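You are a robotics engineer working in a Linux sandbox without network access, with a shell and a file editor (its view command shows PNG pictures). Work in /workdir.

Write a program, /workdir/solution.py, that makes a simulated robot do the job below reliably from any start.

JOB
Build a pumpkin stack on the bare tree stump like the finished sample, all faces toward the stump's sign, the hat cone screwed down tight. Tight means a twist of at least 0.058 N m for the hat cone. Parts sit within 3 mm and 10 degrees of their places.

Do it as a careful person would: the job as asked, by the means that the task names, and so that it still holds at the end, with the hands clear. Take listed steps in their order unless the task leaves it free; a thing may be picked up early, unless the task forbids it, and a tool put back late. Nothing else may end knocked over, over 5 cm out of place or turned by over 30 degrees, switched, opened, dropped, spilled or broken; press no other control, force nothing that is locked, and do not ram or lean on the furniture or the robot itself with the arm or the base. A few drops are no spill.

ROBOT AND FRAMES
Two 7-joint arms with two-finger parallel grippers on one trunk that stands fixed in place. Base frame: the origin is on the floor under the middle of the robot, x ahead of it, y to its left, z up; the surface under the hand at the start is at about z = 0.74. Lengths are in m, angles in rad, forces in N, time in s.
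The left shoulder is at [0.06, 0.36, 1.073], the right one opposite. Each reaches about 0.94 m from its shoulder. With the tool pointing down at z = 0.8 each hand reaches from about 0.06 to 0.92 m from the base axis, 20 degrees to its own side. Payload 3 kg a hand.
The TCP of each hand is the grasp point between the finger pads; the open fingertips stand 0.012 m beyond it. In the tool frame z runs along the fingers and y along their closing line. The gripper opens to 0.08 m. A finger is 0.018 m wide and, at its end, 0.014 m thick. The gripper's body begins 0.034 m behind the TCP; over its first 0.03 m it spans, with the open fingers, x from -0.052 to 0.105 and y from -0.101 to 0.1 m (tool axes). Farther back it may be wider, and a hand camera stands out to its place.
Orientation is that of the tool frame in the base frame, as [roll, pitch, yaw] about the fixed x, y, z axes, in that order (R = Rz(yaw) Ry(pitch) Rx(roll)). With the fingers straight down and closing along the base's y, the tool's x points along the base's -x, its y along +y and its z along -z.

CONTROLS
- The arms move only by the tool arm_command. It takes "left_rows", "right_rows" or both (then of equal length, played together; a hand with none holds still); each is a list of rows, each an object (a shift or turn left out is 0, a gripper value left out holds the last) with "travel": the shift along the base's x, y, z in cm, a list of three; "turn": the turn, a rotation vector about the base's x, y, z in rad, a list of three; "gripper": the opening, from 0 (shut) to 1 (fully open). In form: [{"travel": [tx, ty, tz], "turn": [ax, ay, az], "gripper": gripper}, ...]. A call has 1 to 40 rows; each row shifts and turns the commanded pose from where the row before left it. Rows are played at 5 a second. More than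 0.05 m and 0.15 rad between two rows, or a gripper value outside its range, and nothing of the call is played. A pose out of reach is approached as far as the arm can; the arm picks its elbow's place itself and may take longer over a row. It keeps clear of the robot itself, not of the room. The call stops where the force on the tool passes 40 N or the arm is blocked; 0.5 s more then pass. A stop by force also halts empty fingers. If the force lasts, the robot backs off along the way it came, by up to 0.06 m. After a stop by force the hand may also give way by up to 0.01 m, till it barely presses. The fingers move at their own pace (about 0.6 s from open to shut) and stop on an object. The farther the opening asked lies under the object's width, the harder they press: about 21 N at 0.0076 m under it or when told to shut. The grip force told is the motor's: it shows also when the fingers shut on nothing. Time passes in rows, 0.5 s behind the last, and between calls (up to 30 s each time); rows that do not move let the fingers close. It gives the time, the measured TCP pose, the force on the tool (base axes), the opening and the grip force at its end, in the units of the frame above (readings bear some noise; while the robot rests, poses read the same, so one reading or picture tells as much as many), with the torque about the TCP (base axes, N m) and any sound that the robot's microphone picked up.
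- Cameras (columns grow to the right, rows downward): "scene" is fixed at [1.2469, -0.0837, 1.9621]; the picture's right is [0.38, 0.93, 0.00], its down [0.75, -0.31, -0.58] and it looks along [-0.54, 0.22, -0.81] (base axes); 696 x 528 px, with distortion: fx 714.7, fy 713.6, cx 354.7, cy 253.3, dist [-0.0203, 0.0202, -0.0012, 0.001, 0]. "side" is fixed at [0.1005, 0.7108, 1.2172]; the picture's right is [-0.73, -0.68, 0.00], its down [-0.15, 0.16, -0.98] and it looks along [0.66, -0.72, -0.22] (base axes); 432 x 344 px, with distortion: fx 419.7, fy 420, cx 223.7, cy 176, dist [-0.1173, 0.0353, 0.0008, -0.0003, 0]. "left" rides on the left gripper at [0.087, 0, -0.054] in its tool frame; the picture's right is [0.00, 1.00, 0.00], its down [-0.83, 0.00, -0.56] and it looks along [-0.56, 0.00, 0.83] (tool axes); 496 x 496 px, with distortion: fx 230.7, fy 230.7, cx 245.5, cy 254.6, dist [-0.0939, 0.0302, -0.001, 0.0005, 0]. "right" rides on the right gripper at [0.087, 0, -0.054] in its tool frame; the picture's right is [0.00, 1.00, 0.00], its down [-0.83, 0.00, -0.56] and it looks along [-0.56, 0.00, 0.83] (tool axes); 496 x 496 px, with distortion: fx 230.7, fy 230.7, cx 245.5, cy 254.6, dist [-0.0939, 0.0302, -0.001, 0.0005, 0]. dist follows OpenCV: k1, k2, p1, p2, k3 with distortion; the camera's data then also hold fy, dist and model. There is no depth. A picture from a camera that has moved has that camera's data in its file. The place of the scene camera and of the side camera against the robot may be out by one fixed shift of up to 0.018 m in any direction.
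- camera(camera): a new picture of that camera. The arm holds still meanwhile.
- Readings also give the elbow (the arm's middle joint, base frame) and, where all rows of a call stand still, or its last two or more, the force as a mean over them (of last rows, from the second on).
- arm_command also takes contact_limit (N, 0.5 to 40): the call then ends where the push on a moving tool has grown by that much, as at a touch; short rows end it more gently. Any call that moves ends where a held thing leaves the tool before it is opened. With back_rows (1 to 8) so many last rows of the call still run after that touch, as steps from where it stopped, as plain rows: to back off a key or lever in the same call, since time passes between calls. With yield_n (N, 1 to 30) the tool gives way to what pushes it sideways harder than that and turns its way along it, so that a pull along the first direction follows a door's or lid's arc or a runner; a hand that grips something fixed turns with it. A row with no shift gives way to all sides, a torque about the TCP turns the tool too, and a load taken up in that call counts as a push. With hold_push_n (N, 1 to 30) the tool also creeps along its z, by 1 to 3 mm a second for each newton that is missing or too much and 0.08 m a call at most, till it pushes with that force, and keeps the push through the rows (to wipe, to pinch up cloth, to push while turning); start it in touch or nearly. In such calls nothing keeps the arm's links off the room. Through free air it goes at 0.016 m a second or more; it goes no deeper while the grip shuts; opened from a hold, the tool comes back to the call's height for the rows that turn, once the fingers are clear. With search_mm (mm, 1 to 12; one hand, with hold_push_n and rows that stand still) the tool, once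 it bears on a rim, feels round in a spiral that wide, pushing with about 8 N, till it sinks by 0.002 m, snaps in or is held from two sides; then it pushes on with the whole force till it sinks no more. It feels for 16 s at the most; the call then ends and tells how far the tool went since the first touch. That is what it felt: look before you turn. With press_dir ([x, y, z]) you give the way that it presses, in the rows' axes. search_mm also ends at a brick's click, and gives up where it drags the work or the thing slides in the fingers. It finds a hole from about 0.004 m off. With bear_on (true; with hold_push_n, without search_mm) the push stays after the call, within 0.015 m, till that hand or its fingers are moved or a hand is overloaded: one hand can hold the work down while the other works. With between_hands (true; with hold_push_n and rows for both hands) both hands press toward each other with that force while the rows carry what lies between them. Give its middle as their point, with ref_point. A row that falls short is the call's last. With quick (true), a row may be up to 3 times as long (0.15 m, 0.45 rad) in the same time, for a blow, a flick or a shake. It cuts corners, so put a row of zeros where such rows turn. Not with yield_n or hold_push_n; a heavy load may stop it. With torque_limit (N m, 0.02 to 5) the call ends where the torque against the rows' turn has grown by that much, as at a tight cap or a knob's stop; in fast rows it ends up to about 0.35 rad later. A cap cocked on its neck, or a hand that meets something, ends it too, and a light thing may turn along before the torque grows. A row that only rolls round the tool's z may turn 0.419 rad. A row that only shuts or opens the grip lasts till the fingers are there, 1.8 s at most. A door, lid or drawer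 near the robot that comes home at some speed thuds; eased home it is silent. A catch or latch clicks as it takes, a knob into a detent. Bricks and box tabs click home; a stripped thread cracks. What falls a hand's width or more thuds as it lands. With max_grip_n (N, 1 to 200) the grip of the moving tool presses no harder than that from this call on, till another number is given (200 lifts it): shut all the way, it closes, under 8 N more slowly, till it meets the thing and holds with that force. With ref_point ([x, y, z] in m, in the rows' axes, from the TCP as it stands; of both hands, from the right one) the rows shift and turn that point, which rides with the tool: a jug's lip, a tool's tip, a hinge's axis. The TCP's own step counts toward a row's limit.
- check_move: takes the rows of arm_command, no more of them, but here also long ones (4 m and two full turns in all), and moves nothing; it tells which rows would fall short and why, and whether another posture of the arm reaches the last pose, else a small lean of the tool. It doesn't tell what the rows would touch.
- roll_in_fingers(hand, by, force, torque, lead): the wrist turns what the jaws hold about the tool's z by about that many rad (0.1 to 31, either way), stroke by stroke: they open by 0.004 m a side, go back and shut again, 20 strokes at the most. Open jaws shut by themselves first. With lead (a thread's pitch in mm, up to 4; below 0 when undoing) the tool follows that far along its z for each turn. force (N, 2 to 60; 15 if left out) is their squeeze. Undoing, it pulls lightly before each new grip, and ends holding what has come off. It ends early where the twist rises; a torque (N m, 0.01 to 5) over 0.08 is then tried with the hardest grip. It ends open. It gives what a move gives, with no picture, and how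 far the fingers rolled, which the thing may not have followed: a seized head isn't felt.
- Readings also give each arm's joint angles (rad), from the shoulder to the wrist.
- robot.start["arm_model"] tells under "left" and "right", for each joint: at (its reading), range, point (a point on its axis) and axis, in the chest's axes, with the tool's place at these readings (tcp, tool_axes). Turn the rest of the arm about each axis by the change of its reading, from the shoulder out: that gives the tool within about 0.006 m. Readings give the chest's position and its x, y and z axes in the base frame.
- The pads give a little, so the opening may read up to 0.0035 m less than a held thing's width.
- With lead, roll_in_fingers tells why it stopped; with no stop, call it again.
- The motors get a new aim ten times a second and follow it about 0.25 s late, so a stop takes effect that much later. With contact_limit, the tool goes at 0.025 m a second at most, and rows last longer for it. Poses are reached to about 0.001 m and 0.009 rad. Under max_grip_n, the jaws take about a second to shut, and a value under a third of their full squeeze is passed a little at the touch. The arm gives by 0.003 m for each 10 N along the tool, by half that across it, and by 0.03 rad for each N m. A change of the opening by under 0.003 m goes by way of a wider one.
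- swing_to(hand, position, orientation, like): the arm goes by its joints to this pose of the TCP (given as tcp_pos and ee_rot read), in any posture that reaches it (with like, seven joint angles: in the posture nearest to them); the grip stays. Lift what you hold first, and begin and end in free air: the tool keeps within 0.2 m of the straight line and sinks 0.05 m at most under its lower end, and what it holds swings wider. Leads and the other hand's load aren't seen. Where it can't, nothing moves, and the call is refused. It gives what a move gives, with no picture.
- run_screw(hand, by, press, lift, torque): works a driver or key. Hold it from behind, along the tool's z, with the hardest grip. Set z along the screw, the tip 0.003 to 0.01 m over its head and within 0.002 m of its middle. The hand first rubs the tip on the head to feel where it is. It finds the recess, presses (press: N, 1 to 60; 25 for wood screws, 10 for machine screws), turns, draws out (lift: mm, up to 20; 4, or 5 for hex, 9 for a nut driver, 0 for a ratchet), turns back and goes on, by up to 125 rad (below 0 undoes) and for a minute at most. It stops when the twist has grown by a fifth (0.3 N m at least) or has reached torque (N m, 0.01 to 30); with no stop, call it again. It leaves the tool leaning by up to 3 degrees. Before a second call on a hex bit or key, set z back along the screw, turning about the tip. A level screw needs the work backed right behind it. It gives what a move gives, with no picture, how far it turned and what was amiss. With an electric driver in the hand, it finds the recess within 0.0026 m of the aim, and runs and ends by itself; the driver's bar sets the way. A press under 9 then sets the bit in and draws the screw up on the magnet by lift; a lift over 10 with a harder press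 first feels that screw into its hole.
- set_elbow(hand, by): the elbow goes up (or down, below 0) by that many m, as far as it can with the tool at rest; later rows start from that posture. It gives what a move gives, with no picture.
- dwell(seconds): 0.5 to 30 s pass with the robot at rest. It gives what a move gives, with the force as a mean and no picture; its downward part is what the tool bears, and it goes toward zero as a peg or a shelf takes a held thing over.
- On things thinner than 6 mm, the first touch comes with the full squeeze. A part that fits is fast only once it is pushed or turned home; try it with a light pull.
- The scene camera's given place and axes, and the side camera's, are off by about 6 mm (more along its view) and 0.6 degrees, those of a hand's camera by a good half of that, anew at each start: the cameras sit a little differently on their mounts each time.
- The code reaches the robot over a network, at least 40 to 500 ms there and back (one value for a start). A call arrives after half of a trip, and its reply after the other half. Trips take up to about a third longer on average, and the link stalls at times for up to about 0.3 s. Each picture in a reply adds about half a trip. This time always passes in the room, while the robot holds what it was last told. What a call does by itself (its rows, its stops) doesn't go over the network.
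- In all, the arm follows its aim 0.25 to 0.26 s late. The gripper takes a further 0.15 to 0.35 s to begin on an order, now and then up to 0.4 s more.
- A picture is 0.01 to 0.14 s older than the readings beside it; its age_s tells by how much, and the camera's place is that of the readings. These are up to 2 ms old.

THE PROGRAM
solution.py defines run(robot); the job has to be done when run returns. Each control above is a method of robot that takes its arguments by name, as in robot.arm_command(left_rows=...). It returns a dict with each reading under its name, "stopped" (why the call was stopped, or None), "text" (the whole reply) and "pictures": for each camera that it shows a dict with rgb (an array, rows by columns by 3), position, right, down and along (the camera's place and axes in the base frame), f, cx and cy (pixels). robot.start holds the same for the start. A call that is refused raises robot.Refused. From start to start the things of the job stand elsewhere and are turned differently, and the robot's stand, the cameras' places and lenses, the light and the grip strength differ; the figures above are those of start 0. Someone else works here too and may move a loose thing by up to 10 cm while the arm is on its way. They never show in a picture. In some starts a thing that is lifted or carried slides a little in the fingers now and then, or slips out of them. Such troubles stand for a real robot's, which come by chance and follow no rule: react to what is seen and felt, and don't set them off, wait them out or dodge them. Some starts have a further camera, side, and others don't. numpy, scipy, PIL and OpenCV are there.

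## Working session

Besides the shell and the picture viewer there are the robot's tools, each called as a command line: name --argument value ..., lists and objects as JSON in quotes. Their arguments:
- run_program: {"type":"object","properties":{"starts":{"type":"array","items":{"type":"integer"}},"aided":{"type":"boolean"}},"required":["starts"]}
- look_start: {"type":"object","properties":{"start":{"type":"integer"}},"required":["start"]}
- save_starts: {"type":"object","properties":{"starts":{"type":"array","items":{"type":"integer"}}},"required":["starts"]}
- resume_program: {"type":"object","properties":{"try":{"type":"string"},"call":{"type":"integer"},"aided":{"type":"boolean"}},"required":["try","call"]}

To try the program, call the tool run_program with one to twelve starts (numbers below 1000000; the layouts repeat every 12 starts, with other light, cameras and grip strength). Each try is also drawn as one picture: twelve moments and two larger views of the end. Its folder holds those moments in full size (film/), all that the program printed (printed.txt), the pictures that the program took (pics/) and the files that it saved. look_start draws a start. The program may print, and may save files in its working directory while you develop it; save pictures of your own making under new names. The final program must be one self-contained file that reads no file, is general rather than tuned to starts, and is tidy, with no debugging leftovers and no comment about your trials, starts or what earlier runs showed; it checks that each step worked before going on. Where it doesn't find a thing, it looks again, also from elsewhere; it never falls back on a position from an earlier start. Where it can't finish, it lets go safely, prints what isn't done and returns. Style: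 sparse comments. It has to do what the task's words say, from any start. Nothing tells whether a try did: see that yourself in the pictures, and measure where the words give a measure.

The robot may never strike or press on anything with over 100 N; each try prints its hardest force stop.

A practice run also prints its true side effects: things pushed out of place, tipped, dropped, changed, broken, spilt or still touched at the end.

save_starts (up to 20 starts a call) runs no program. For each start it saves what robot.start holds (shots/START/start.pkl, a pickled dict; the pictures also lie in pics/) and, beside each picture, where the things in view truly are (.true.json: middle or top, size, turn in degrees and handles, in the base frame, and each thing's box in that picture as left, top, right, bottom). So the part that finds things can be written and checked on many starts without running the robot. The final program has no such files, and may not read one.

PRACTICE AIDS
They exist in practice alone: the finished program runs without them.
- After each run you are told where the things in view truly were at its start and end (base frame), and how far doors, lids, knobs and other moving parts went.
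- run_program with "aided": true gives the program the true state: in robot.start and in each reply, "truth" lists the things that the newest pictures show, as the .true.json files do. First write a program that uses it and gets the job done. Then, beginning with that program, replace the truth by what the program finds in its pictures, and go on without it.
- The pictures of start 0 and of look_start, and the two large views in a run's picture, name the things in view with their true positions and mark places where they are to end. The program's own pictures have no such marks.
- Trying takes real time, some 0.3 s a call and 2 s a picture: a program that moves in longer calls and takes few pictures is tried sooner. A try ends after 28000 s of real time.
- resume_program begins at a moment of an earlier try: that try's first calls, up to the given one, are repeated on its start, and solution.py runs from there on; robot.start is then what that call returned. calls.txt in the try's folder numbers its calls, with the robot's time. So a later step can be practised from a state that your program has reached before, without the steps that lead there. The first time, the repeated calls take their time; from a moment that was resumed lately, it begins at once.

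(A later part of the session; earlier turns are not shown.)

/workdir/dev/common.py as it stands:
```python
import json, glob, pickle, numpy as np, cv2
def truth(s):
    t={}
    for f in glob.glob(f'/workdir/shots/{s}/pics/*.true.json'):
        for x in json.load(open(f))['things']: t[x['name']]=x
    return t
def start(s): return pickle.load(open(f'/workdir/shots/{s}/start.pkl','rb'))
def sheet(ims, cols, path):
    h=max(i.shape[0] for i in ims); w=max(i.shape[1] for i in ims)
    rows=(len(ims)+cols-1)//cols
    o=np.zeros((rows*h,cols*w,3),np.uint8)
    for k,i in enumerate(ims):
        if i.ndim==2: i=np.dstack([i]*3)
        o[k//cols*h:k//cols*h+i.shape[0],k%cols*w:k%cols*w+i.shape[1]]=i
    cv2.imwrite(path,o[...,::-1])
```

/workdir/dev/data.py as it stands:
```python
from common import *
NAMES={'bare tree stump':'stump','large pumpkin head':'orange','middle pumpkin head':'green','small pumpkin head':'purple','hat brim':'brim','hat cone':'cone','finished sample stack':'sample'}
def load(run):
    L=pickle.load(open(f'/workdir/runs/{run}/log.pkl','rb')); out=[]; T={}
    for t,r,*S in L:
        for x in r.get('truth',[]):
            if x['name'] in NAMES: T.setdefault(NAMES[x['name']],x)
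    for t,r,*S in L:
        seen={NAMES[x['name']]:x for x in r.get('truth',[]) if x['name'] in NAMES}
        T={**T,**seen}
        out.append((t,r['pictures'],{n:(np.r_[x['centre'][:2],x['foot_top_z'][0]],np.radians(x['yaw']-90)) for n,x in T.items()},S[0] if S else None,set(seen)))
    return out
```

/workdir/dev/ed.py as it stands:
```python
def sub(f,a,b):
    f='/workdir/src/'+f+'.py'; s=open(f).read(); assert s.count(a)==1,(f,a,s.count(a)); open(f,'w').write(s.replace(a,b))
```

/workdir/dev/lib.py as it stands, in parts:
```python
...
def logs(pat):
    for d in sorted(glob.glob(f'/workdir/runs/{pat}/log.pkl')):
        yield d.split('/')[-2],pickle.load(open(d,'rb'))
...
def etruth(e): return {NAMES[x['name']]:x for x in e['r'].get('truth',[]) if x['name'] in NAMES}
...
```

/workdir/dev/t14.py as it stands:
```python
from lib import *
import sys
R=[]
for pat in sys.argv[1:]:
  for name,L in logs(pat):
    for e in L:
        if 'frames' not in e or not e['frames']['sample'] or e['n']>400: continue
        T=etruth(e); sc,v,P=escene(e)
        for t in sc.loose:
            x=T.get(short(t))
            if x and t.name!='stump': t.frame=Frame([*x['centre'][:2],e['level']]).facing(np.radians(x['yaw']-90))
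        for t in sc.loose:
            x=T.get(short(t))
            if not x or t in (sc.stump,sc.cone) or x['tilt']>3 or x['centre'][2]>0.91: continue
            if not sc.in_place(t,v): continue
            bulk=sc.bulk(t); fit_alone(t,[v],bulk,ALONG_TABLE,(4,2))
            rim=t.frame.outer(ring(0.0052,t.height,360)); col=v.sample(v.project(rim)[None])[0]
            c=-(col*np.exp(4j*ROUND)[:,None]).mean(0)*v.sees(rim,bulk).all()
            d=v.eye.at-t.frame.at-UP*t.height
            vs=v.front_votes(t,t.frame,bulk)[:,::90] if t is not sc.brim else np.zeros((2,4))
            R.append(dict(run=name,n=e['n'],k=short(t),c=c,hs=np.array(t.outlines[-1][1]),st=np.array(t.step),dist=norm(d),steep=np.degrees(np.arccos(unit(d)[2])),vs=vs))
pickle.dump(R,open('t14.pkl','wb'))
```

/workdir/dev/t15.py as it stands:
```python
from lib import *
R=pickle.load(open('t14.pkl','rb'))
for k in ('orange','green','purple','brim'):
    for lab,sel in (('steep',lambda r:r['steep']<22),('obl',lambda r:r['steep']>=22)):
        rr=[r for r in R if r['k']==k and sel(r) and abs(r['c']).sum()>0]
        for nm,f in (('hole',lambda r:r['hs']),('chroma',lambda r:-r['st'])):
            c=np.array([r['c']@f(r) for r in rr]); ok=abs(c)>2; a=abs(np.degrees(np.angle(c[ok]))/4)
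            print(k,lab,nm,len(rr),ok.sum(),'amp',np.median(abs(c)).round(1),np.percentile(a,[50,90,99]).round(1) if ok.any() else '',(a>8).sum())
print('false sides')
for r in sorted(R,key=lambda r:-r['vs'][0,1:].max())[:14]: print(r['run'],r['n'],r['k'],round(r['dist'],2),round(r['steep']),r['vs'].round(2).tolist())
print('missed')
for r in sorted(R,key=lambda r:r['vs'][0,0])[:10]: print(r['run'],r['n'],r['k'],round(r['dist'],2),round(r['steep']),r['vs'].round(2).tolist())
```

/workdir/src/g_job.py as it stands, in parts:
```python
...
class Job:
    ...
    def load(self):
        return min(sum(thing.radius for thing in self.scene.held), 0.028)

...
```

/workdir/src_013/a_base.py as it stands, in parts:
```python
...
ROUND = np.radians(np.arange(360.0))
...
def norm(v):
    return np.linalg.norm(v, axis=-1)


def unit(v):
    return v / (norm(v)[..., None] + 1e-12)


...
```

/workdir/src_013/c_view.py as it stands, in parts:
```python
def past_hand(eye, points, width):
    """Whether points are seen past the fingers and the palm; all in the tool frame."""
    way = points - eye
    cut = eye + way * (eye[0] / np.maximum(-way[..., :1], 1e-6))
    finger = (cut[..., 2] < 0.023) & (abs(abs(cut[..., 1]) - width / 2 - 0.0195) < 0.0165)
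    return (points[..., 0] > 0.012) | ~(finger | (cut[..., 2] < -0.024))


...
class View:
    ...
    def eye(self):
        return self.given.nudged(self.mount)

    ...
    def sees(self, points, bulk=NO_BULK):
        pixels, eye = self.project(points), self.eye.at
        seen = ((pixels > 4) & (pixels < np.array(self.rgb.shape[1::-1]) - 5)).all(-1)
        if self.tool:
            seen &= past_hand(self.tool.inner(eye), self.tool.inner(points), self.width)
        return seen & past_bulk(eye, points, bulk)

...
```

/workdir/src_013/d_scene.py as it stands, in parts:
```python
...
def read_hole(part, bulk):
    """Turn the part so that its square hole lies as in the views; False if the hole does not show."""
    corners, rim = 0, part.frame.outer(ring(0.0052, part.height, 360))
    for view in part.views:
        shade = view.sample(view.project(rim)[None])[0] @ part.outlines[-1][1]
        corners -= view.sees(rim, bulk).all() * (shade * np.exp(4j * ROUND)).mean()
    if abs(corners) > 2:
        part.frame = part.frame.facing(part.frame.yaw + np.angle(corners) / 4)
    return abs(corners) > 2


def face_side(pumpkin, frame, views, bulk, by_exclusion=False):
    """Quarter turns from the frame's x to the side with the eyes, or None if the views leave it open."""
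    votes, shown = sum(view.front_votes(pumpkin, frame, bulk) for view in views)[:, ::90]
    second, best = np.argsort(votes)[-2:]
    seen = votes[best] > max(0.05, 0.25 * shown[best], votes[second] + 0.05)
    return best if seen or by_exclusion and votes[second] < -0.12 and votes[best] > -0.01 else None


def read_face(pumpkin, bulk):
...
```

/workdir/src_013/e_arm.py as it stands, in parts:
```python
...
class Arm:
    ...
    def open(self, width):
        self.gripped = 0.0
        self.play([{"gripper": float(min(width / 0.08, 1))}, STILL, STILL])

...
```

View /workdir/dev/o.png

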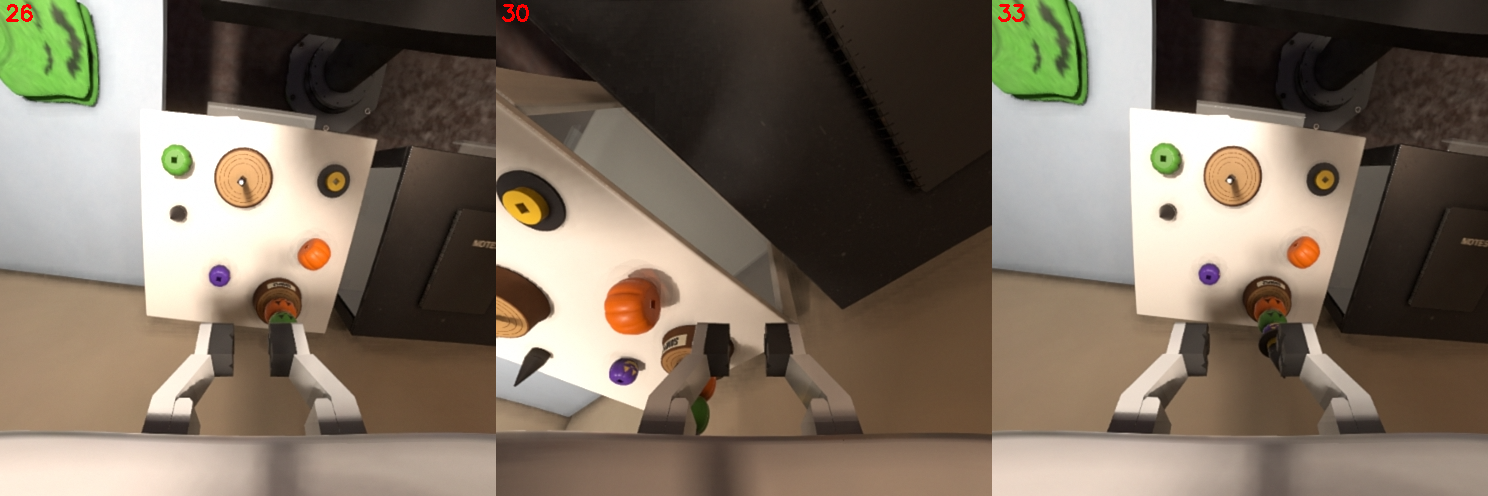

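```bash
cd /workdir/dev && python - <<'E'
from ed import *
sub('c_view','''    finger = (cut[..., 2] < 0.023) & (abs(abs(cut[..., 1]) - width / 2 - 0.0195) < 0.0165)''','''    finger = (cut[..., 2] < 0.024) & (abs(cut[..., 1]) > 0.44 * width - 0.002) & (abs(cut[..., 1]) < width / 2 + 0.036)''')
sub('d_scene','''        corners -= view.sees(rim, bulk).all() * (shade * np.exp(4j * ROUND)).mean()
''','''        # From straight above, the bright table shows through the hole.
        if view.sees(rim, bulk).all() and 0.5 < unit(view.eye.at - rim[0])[2] < (0.94 if isinstance(part, Pumpkin) else 1):
            corners -= (shade * np.exp(4j * ROUND)).mean()
''')
sub('d_scene','''    second, best = np.argsort(votes)[-2:]
    seen = votes[best] > max(0.05, 0.25 * shown[best], votes[second] + 0.05)
    return best if seen or by_exclusion and votes[second] < -0.12 and votes[best] > -0.01 else None
''','''    second, best = np.argsort(votes)[-2:]
    seen = votes[best] > max(0.15, 0.25 * shown[best], 3 * votes[second])
    blank = (votes < np.minimum(-0.15, -0.7 * shown)).sum()
    return best if seen or by_exclusion and blank == 3 and votes[best] > -0.01 else None
''')
E
python t14.py '012_*' '013_*' && python t15.py | sed -n '/false/,$p' && python - <<'E'
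import pickle,numpy as np
R=pickle.load(open('/workdir/dev/t14.pkl','rb'))
for k in ('orange','green','purple'):
    for lo,hi in ((0.05,0.2),(0.2,0.4),(0.4,2)):
        a=np.array([r['vs'][0,0]/r['vs'][1,0] for r in R if r['k']==k and lo<r['vs'][1,0]<hi]); b=np.array([r['vs'][0,j]/r['vs'][1,j] for r in R for j in (1,2,3) if r['k']==k and lo<r['vs'][1,j]<hi])
        print(k,lo,'true',len(a),np.percentile(a,[0,5,50]).round(2),'blank',len(b),np.percentile(b,[50,95,100]).round(2))
E
```

```text
false sides
012_start32 13 purple 0.11 39 [[0.0, -0.0, 0.06, -0.3], [-0.0, -0.0, 0.12, 0.35]]
013_start44 13 purple 0.11 40 [[0.0, 0.0, 0.05, -0.28], [-0.0, -0.0, 0.12, 0.32]]
013_start42 51 purple 0.34 55 [[0.0, -0.0, 0.03, -0.46], [0.0, -0.0, 0.06, 0.47]]
013_start42 87 purple 0.39 52 [[0.0, 0.0, 0.03, -0.38], [0.0, -0.0, 0.04, 0.38]]
013_start42 49 purple 0.38 46 [[0.0, 0.0, 0.02, -0.34], [0.0, 0.0, 0.04, 0.35]]
013_start43 32 green 0.17 22 [[0.0, 0.0, 0.01, -0.07], [0.0, -0.0, 0.02, 0.07]]
012_start30 39 purple 0.39 60 [[0.0, 0.0, 0.01, -0.44], [0.0, 0.0, 0.06, 0.44]]
012_start32 58 green 0.26 48 [[0.0, -0.46, 0.01, 0.0], [0.0, 0.48, 0.07, -0.0]]
012_start31 52 green 0.13 45 [[0.36, 0.0, 0.0, 0.01], [0.43, -0.0, -0.0, 0.17]]
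012_start34 14 purple 0.34 44 [[0.0, 0.0, 0.01, -0.34], [0.0, 0.0, 0.02, 0.37]]
012_start26 43 purple 0.38 42 [[0.0, -0.31, 0.01, 0.0], [0.0, 0.31, 0.03, -0.0]]
013_start47 24 purple 0.52 71 [[0.0, 0.01, -0.38, -0.01], [-0.0, 0.01, 0.38, 0.03]]
013_start47 22 purple 0.56 62 [[0.0, 0.01, -0.32, -0.01], [0.0, 0.01, 0.32, 0.03]]
013_start47 43 green 0.13 45 [[-0.0, -0.45, 0.01, 0.0], [0.0, 0.49, 0.12, 0.0]]
missed
012_start34 20 orange 0.44 54 [[-0.07, -0.0, -0.0, -0.02], [0.36, 0.0, -0.0, 0.02]]
013_start38 10 green 0.56 63 [[-0.07, 0.0, -0.0, -0.11], [0.2, 0.0, -0.0, 0.13]]
013_start45 10 green 0.38 50 [[-0.06, -0.25, 0.0, 0.0], [0.17, 0.26, -0.0, -0.0]]
012_start33 10 green 0.39 49 [[-0.06, -0.21, 0.0, 0.0], [0.17, 0.25, -0.0, 0.0]]
012_start26 10 green 0.59 62 [[-0.05, 0.0, -0.0, 0.0], [0.23, -0.0, -0.0, -0.0]]
012_start34 28 orange 0.45 57 [[-0.02, -0.29, 0.0, 0.0], [0.1, 0.33, -0.0, -0.0]]
012_start24 36 orange 0.46 37 [[-0.01, -0.07, -0.0, -0.0], [0.17, 0.07, -0.0, -0.0]]
012_start35 18 green 0.41 52 [[-0.01, -0.22, 0.0, 0.0], [0.17, 0.24, 0.0, -0.0]]
013_start44 13 green 0.16 61 [[-0.01, 0.0, 0.0, -0.83], [0.02, -0.0, 0.0, 0.97]]
012_start32 13 green 0.17 60 [[-0.01, -0.0, 0.0, -0.82], [0.02, -0.0, 0.0, 0.94]]
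orange 0.05 true 33 [-0.15 -0.05  0.26] blank 63 [-0.95 -0.62 -0.42]
orange 0.2 true 26 [-0.19  0.03  0.57] blank 36 [-0.93 -0.81 -0.69]
orange 0.4 true 31 [0.58 0.63 0.82] blank 19 [-0.94 -0.84 -0.81]
green 0.05 true 24 [-0.39 -0.32  0.68] blank 137 [-0.86 -0.47  0.17]
green 0.2 true 24 [-0.32 -0.16  0.53] blank 99 [-0.89 -0.58 -0.13]
green 0.4 true 21 [0.46 0.47 0.84] blank 43 [-0.91 -0.67 -0.62]
purple 0.05 true 73 [0.8  0.9  0.99] blank 155 [-0.84 -0.06  0.55]
purple 0.2 true 27 [0.95 0.97 0.98] blank 147 [-0.89 -0.69 -0.38]
purple 0.4 true 27 [0.89 0.91 0.99] blank 46 [-0.89 -0.68 -0.43]
```

```bash
cd /workdir/dev && cat > moves.py <<'E'
from lib import *
import sys
for pat in sys.argv[1:]:
  for name,L in logs(pat):
    last={}; hand=set(); sides=None
    for e in L:
        if e['k']!='camera': 
            if e['r'].get('stopped') and 'left the tool' in e['r']['stopped']: print(name,e['n'],'SLIP',[e['r'][s+'_tcp_pos'] for s in('left','right') if s+'_rows' in e['kw']])
            continue
        T=etruth(e); hand|=set(e.get('held',[]))
        for k,x in T.items():
            c=np.array(x['centre'])
            if k in last and norm(c-last[k][0])>0.015 and c[2]<0.965 and (k=='stump' or c[2]<0.92) and k not in e.get('held',[]):
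                m=[round(float(s[3]-s[:3]@c),3) for s in e['sides']] if e.get('sides') is not None else None
                print(name,e['n'],k,'held before' if k in hand else '',last[k][0],c,round(norm(c-last[k][0]),3),'turn',x['yaw']-last[k][1],'tilt',x['tilt'],'edge',m and min(m))
            last[k]=c,x['yaw']
E
python moves.py '008_*' '012_*' '013_*'
```

```text
008_start0 31 stump held before [0.744 0.213 0.959] [0.732 0.243 0.959] 0.032 turn 0.0 tilt 0 edge None
008_start1 59 purple  [0.729 0.057 0.894] [0.813 0.099 0.894] 0.094 turn 1.0 tilt 0 edge None
008_start10 12 stump  [ 0.529 -0.333  0.959] [ 0.489 -0.389  0.963] 0.069 turn 1.0 tilt 5 edge None
008_start10 26 SLIP [[0.5683, -0.2176, 1.0369]]
008_start10 30 orange held before [ 0.567 -0.219  0.9  ] [ 0.482 -0.166  0.9  ] 0.1 turn 195.0 tilt 180 edge None
008_start10 52 orange held before [ 0.482 -0.166  0.9  ] [ 0.498 -0.136  0.9  ] 0.034 turn 0.0 tilt 180 edge None
008_start10 97 orange held before [ 0.497 -0.138  0.9  ] [ 0.496 -0.123  0.9  ] 0.015 turn 0.0 tilt 180 edge None
008_start3 25 orange  [ 0.572 -0.22   0.9  ] [ 0.501 -0.188  0.9  ] 0.078 turn 0.0 tilt 0 edge None
008_start7 104 stump held before [0.646 0.158 0.959] [0.631 0.142 0.959] 0.022 turn 2.0 tilt 0 edge None
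008_start9 85 stump held before [0.746 0.256 0.959] [0.717 0.285 0.959] 0.041 turn 0.0 tilt 0 edge None
012_start24 36 stump  [0.744 0.213 0.959] [0.745 0.244 0.959] 0.031 turn 0.0 tilt 0 edge 0.162
012_start24 129 SLIP [[0.5886, 0.2777, 1.0606]]
012_start25 19 SLIP [[0.6573, 0.3443, 1.0344]]
012_start25 148 stump  [0.738 0.267 0.959] [0.711 0.269 0.959] 0.027 turn 0.0 tilt 0 edge 0.155
012_start26 46 green  [ 0.464 -0.477  0.897] [ 0.482 -0.501  0.897] 0.03 turn 358.0 tilt 0 edge 0.039
012_start27 45 green  [ 0.652 -0.257  0.897] [ 0.564 -0.213  0.897] 0.098 turn 3.0 tilt 0 edge 0.058
012_start28 17 orange  [0.636 0.362 0.9  ] [0.586 0.318 0.9  ] 0.067 turn -8.0 tilt 0 edge 0.031
012_start29 16 stump  [ 0.541 -0.318  0.959] [ 0.6   -0.339  0.959] 0.063 turn 1.0 tilt 0 edge 0.158
012_start31 12 stump  [0.646 0.158 0.959] [0.683 0.109 0.959] 0.061 turn 0.0 tilt 0 edge 0.072
012_start32 19 SLIP [[0.6492, 0.372, 1.0371]]
012_start32 22 orange  [0.649 0.371 0.9  ] [0.649 0.419 0.9  ] 0.048 turn 5.0 tilt 0 edge 0.009
012_start32 616 SLIP [[0.8523, 0.2741, 1.0378]]
012_start32 619 stump  [0.851 0.273 0.959] [0.864 0.255 0.959] 0.022 turn -42.0 tilt 0 edge 0.112
012_start33 74 purple  [0.585 0.263 0.894] [0.655 0.306 0.894] 0.082 turn 3.0 tilt 0 edge 0.142
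012_start33 141 stump  [0.748 0.257 0.959] [0.716 0.285 0.959] 0.043 turn -1.0 tilt 0 edge 0.171
012_start34 16 stump  [ 0.529 -0.333  0.959] [ 0.504 -0.422  0.959] 0.092 turn -2.0 tilt 0 edge 0.072
012_start35 126 SLIP [[0.4956, -0.4361, 1.0353]]
013_start36 24 stump  [0.744 0.213 0.959] [0.729 0.244 0.959] 0.034 turn 0.0 tilt 0 edge 0.147
013_start36 30 orange  [0.902 0.217 0.9  ] [0.944 0.273 0.9  ] 0.07 turn 0.0 tilt 0 edge 0.065
013_start37 143 stump  [0.738 0.267 0.959] [0.709 0.266 0.959] 0.029 turn -1.0 tilt 0 edge 0.149
013_start38 23 SLIP [[0.5653, -0.2527, 1.1297]]
013_start38 26 orange  [ 0.592 -0.215  0.9  ] [ 0.592 -0.231  0.908] 0.018 turn 38.0 tilt 90 edge 0.074
013_start40 110 brim  [0.716 0.258 0.887] [0.697 0.311 0.887] 0.056 turn -1.0 tilt 0 edge 0.116
013_start41 46 green  [ 0.45  -0.433  0.897] [ 0.491 -0.407  0.897] 0.049 turn -3.0 tilt 0 edge 0.09
013_start42 21 orange  [0.836 0.228 0.9  ] [0.839 0.166 0.9  ] 0.062 turn -5.0 tilt 0 edge 0.065
013_start43 138 stump  [0.646 0.158 0.959] [0.63  0.142 0.959] 0.023 turn 0.0 tilt 0 edge 0.058
013_start45 27 SLIP [[0.6511, 0.3497, 1.0124]]
013_start45 130 stump  [0.746 0.258 0.959] [0.716 0.274 0.959] 0.034 turn -1.0 tilt 0 edge 0.162
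013_start46 47 green  [ 0.655 -0.32   0.897] [ 0.745 -0.308  0.897] 0.091 turn -8.0 tilt 0 edge 0.085
013_start47 153 cone  [ 0.424 -0.279  0.905] [ 0.419 -0.373  0.905] 0.094 turn 4.0 tilt 0 edge 0.026
```

```bash
cd /workdir; wc -l src/*.py; cat mk.sh; cat src/a_base.py src/b_things.py
```

```text
   75 src/a_base.py
  131 src/b_things.py
  156 src/c_view.py
  244 src/d_scene.py
  148 src/e_arm.py
  212 src/f_plan.py
  373 src/g_job.py
   64 src/z_debug.py
 1403 total
cd /workdir; cat src/[a-y]_*.py > solution.py; [ "$1" = final ] || cat src/z_debug.py >> solution.py; python -m py_compile solution.py; wc -l solution.py
import itertools

import cv2
import numpy as np
from scipy import ndimage
from scipy.spatial.transform import Rotation as Rot

TAU = 2 * np.pi
UP = np.array([0.0, 0.0, 1.0])
ROUND = np.radians(np.arange(360.0))


class Setback(Exception):
    """A step did not work out; it may be tried again after a fresh look."""


def wrap(angle, period=TAU):
    return (angle + period / 2) % period - period / 2


def norm(v):
    return np.linalg.norm(v, axis=-1)


def unit(v):
    return v / (norm(v)[..., None] + 1e-12)


def dot(a, b):
    return np.einsum("...i,...i", a, b)


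def heading(angle):
    return np.stack([np.cos(angle), np.sin(angle), np.zeros_like(angle)], -1)


def bearing(v):
    return np.arctan2(v[..., 1], v[..., 0])


def turned(rotvec):
    return Rot.from_rotvec(rotvec).as_matrix()


def grid(*ranges):
    return np.stack(np.meshgrid(*ranges, indexing="ij"), -1).reshape(-1, len(ranges))


class Frame:
    def __init__(self, at, axes=np.eye(3)):
        self.at, self.axes = np.array(at, float), axes

    def __matmul__(self, inner):
        return Frame(self.outer(inner.at), self.axes @ inner.axes)

    def inverse(self):
        return Frame(-self.at @ self.axes, self.axes.T)

    def outer(self, points):
        return points @ self.axes.T + self.at

    def inner(self, points):
        return (points - self.at) @ self.axes

    def nudged(self, twist):
        return self @ Frame(twist[:3], turned(twist[3:]))

    def facing(self, yaw):
        return Frame(self.at, turned(UP * yaw))

    @property
    def yaw(self):
        return bearing(self.axes[:, 0])


POST_TOP, STUD_TOP = 0.146, 0.158
LOWEST_GRIP = 0.0175
DARK = (-0.35, -0.35, -0.3)
NO_BULK = np.zeros((0, 4))
# Range of hue in degrees, range of saturation, least relative step at the rim.
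PAINTS = {"orange": (8, 29, 0.66, 1, 0.2), "green": (70, 140, 0.3, 1, 0.2), "purple": (240, 305, 0.25, 1, 0.2),
          "yellow": (37, 68, 0.28, 1, 0.25), "wood": (21, 42, 0.28, 0.87, 0.07), "black": (0, 360, 0, 0.5, 0.5),
          "bark": (0, 360, 0, 1, 0.25), "plaster": (22, 45, 0.2, 0.62, 0)}


def ring(radius, z, count=48):
    return heading(np.linspace(0, TAU, count, endpoint=False)) * radius + UP * z


def lathe(*profile):
    return np.concatenate([ring(radius, z) for radius, z in profile])


def square(width, *levels):
    return grid([-width / 2, width / 2], [-width / 2, width / 2], levels)


def balls(size, z, radius=0.0, count=1):
    return np.c_[ring(radius, z, count), np.full(count, size)]


class Thing:
    """A shape round the z axis with its foot at the origin and its front toward x.

    Outlines are convex point sets, each with the colour step from outside to inside it; later
    ones cover earlier ones. The paints are those of the first outlines. The bulk is a set of
    balls that blocks sight and motion. The tumble is the tilt at which it may lie after a fall.
    """

    def __init__(self, name, paints, outlines, bulk, grip=(0, 0), folds=1, tumble=0.0):
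        self.name, self.paints, self.upright = name, paints, (outlines, np.concatenate(bulk), grip)
        self.radius, self.height = outlines[0][0][:, 0].max(), outlines[len(paints) - 1][0][:, 2].max()
        self.twins, self.tumble, self.seat = ROUND[::360 // folds], tumble, 0.0
        self.frame, self.views, self.front_known, self.fallen = None, [], False, False
        self.lay(0)

    def lay(self, tilt):
        """Take the shape that the thing has at rest with its top tipped so far toward x."""
        outlines, bulk, grip = self.upright
        if tilt:
            (body, step), axes = outlines[0], turned([0, tilt, 0])
            waist = axes[:, 2] * body[body[:, 0] > 0.95 * self.radius, 2].mean()
            rest = Frame([-waist[0], 0, -min((shape @ axes[2]).min() for shape, _ in outlines)], axes)
            outlines, bulk = [(rest.outer(body), step)], np.c_[rest.outer(bulk[:, :3]), bulk[:, 3]]
            grip = max(rest.at[2] + waist[2], LOWEST_GRIP), 2 * self.radius - 0.001
        shown = 0 if tilt else len(self.paints) - 1
        self.tilt, self.outlines, self.bulk, (self.grip_height, self.grip_width) = tilt, outlines, bulk, grip
        self.paint, (self.painted, self.step) = self.paints[shown], outlines[shown]

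    def rests(self):
        yaws = ROUND[::15] if self.tumble < np.pi else [0]
        return [(0, 0)] + [(self.tumble, yaw) for yaw in yaws if self.fallen]

    def plain(self, points):
        return np.ones(len(points), bool)


class Pumpkin(Thing):
    def __init__(self, paint, radius, height, step, hole_step):
        def girth(u):
            return radius * (1 - 0.3 * abs(u) ** 2.66)

        u = np.sin(np.linspace(-1.4, 1.4, 15)) / np.sin(1.4)
        outlines = [(lathe(*zip(girth(u), (1 + u) * height / 2)), step), (square(0.0087, height), hole_step)]
        grip = max(height / 2 + 0.002, LOWEST_GRIP), 2 * radius - 0.002
        super().__init__(f"{paint} pumpkin", [paint], outlines, [balls(radius, height / 2)], grip, tumble=TAU / 4)
        u = np.linspace(-0.1, 0.65, 12)[:, None]
        self.skin = np.stack([ring(girth(v), (1 + v) * height / 2, 360) for v in u[:, 0]])
        self.front = (u > 0) & (abs(abs(wrap(ROUND)) - 0.335) < 0.22 * (1 - u / 0.55))

    def plain(self, points):
        """Whether points lie off the face, whose dark edges would pass for the outline."""
        return (abs(bearing(points)) > 0.72) | (points[:, 2] > 0.8 * self.height) | bool(self.tilt)

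    def marked(self, colours, seen):
        paint = np.maximum(colours @ (self.step - np.mean(self.step)), 0)
        paint = np.where(seen, paint, np.median(paint[seen]))
        return 2 * (1 - (paint + 2) / (ndimage.grey_closing(paint, (1, 41), mode="wrap") + 2))


class Stump(Thing):
    def __init__(self):
        outlines = [(lathe((0.0497, 0), (0.0426, 0.03)), DARK), (lathe((0.0426, 0.03)), (1, 0, -1)),
                    (square(0.0078, 0.03, POST_TOP), DARK)]
        bulk = [balls(0.019, 0.013, 0.033, 12)] + [balls(0.0065, z) for z in np.linspace(0.03, 0.152, 13)]
        super().__init__("stump", ["bark", "wood"], outlines, bulk, (STUD_TOP + 0.002, 0.006))
        self.bark = Thing("bark", ["bark"], outlines, bulk)
        z = np.array([0.005, 0.007, 0.009, 0.017, 0.019, 0.021])[:, None]
        self.skin = np.stack([ring(0.0497 - 0.237 * v, v, 360) for v in z[:, 0]])
        self.front = (z > 0.013) * np.clip(37.5 - np.degrees(abs(wrap(ROUND))), 0, 1)

    @staticmethod
    def marked(colours, seen):
        light = colours[..., 1:].mean(-1)
        bark = light[:3].min(0)
        rise = ndimage.grey_closing(np.where(seen, light - bark, 0), (1, 27), mode="wrap")
        return rise / np.maximum(ndimage.maximum_filter(rise, (1, 13), mode="wrap"), 1.6 * bark + 4)


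def make_parts():
    brim = [(lathe((0.028, 0), (0.028, 0.004)), DARK), (lathe((0.0148, 0.004), (0.0148, 0.014)), (0.6, 0.4, -1)),
            (square(0.0086, 0.014), (-0.5, -0.5, 0.5))]
    brim_bulk = [balls(0.008, 0, 0.022, 10), balls(0.017, 0.003)]
    cone = [(lathe((0.0144, 0), (0.014, 0.0126), (0.0014, 0.05)), DARK)]
    cone_bulk = [balls(0.016, 0.008), balls(0.011, 0.027), balls(0.007, 0.044)]
    return [Pumpkin("orange", 0.0283, 0.040, (0.92, -0.78, -0.38), (-0.6, -0.3, -0.1)),
            Pumpkin("green", 0.0241, 0.034, (-0.68, 1.12, -0.68), DARK),
            Pumpkin("purple", 0.0203, 0.0286, (0.12, -1.08, 0.72), DARK),
            Thing("hat brim", ["black", "yellow"], brim, brim_bulk, (0.0185, 0.029), folds=4, tumble=np.pi),
            Thing("hat cone", ["black"], cone, cone_bulk, (0.018, 0.028), folds=12, tumble=1.92)]


def stacked(things):
    """Give each thing its seat in the stack and return the whole stack as one thing."""
    outlines, bulk, seat = [], [], 0.0
    for thing in things:
        outlines += [(shape + UP * seat, step) for shape, step in thing.outlines[:len(thing.paints)]]
        bulk.append(thing.bulk + [0, 0, seat, 0.002])
        thing.seat, seat = seat, seat + thing.height
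    return Thing("sample", things[0].paints, outlines, bulk)


def bulk_of(things):
    return np.concatenate([np.c_[t.frame.outer(t.bulk[:, :3]), t.bulk[:, 3]] for t in things if t.frame] + [NO_BULK])
```

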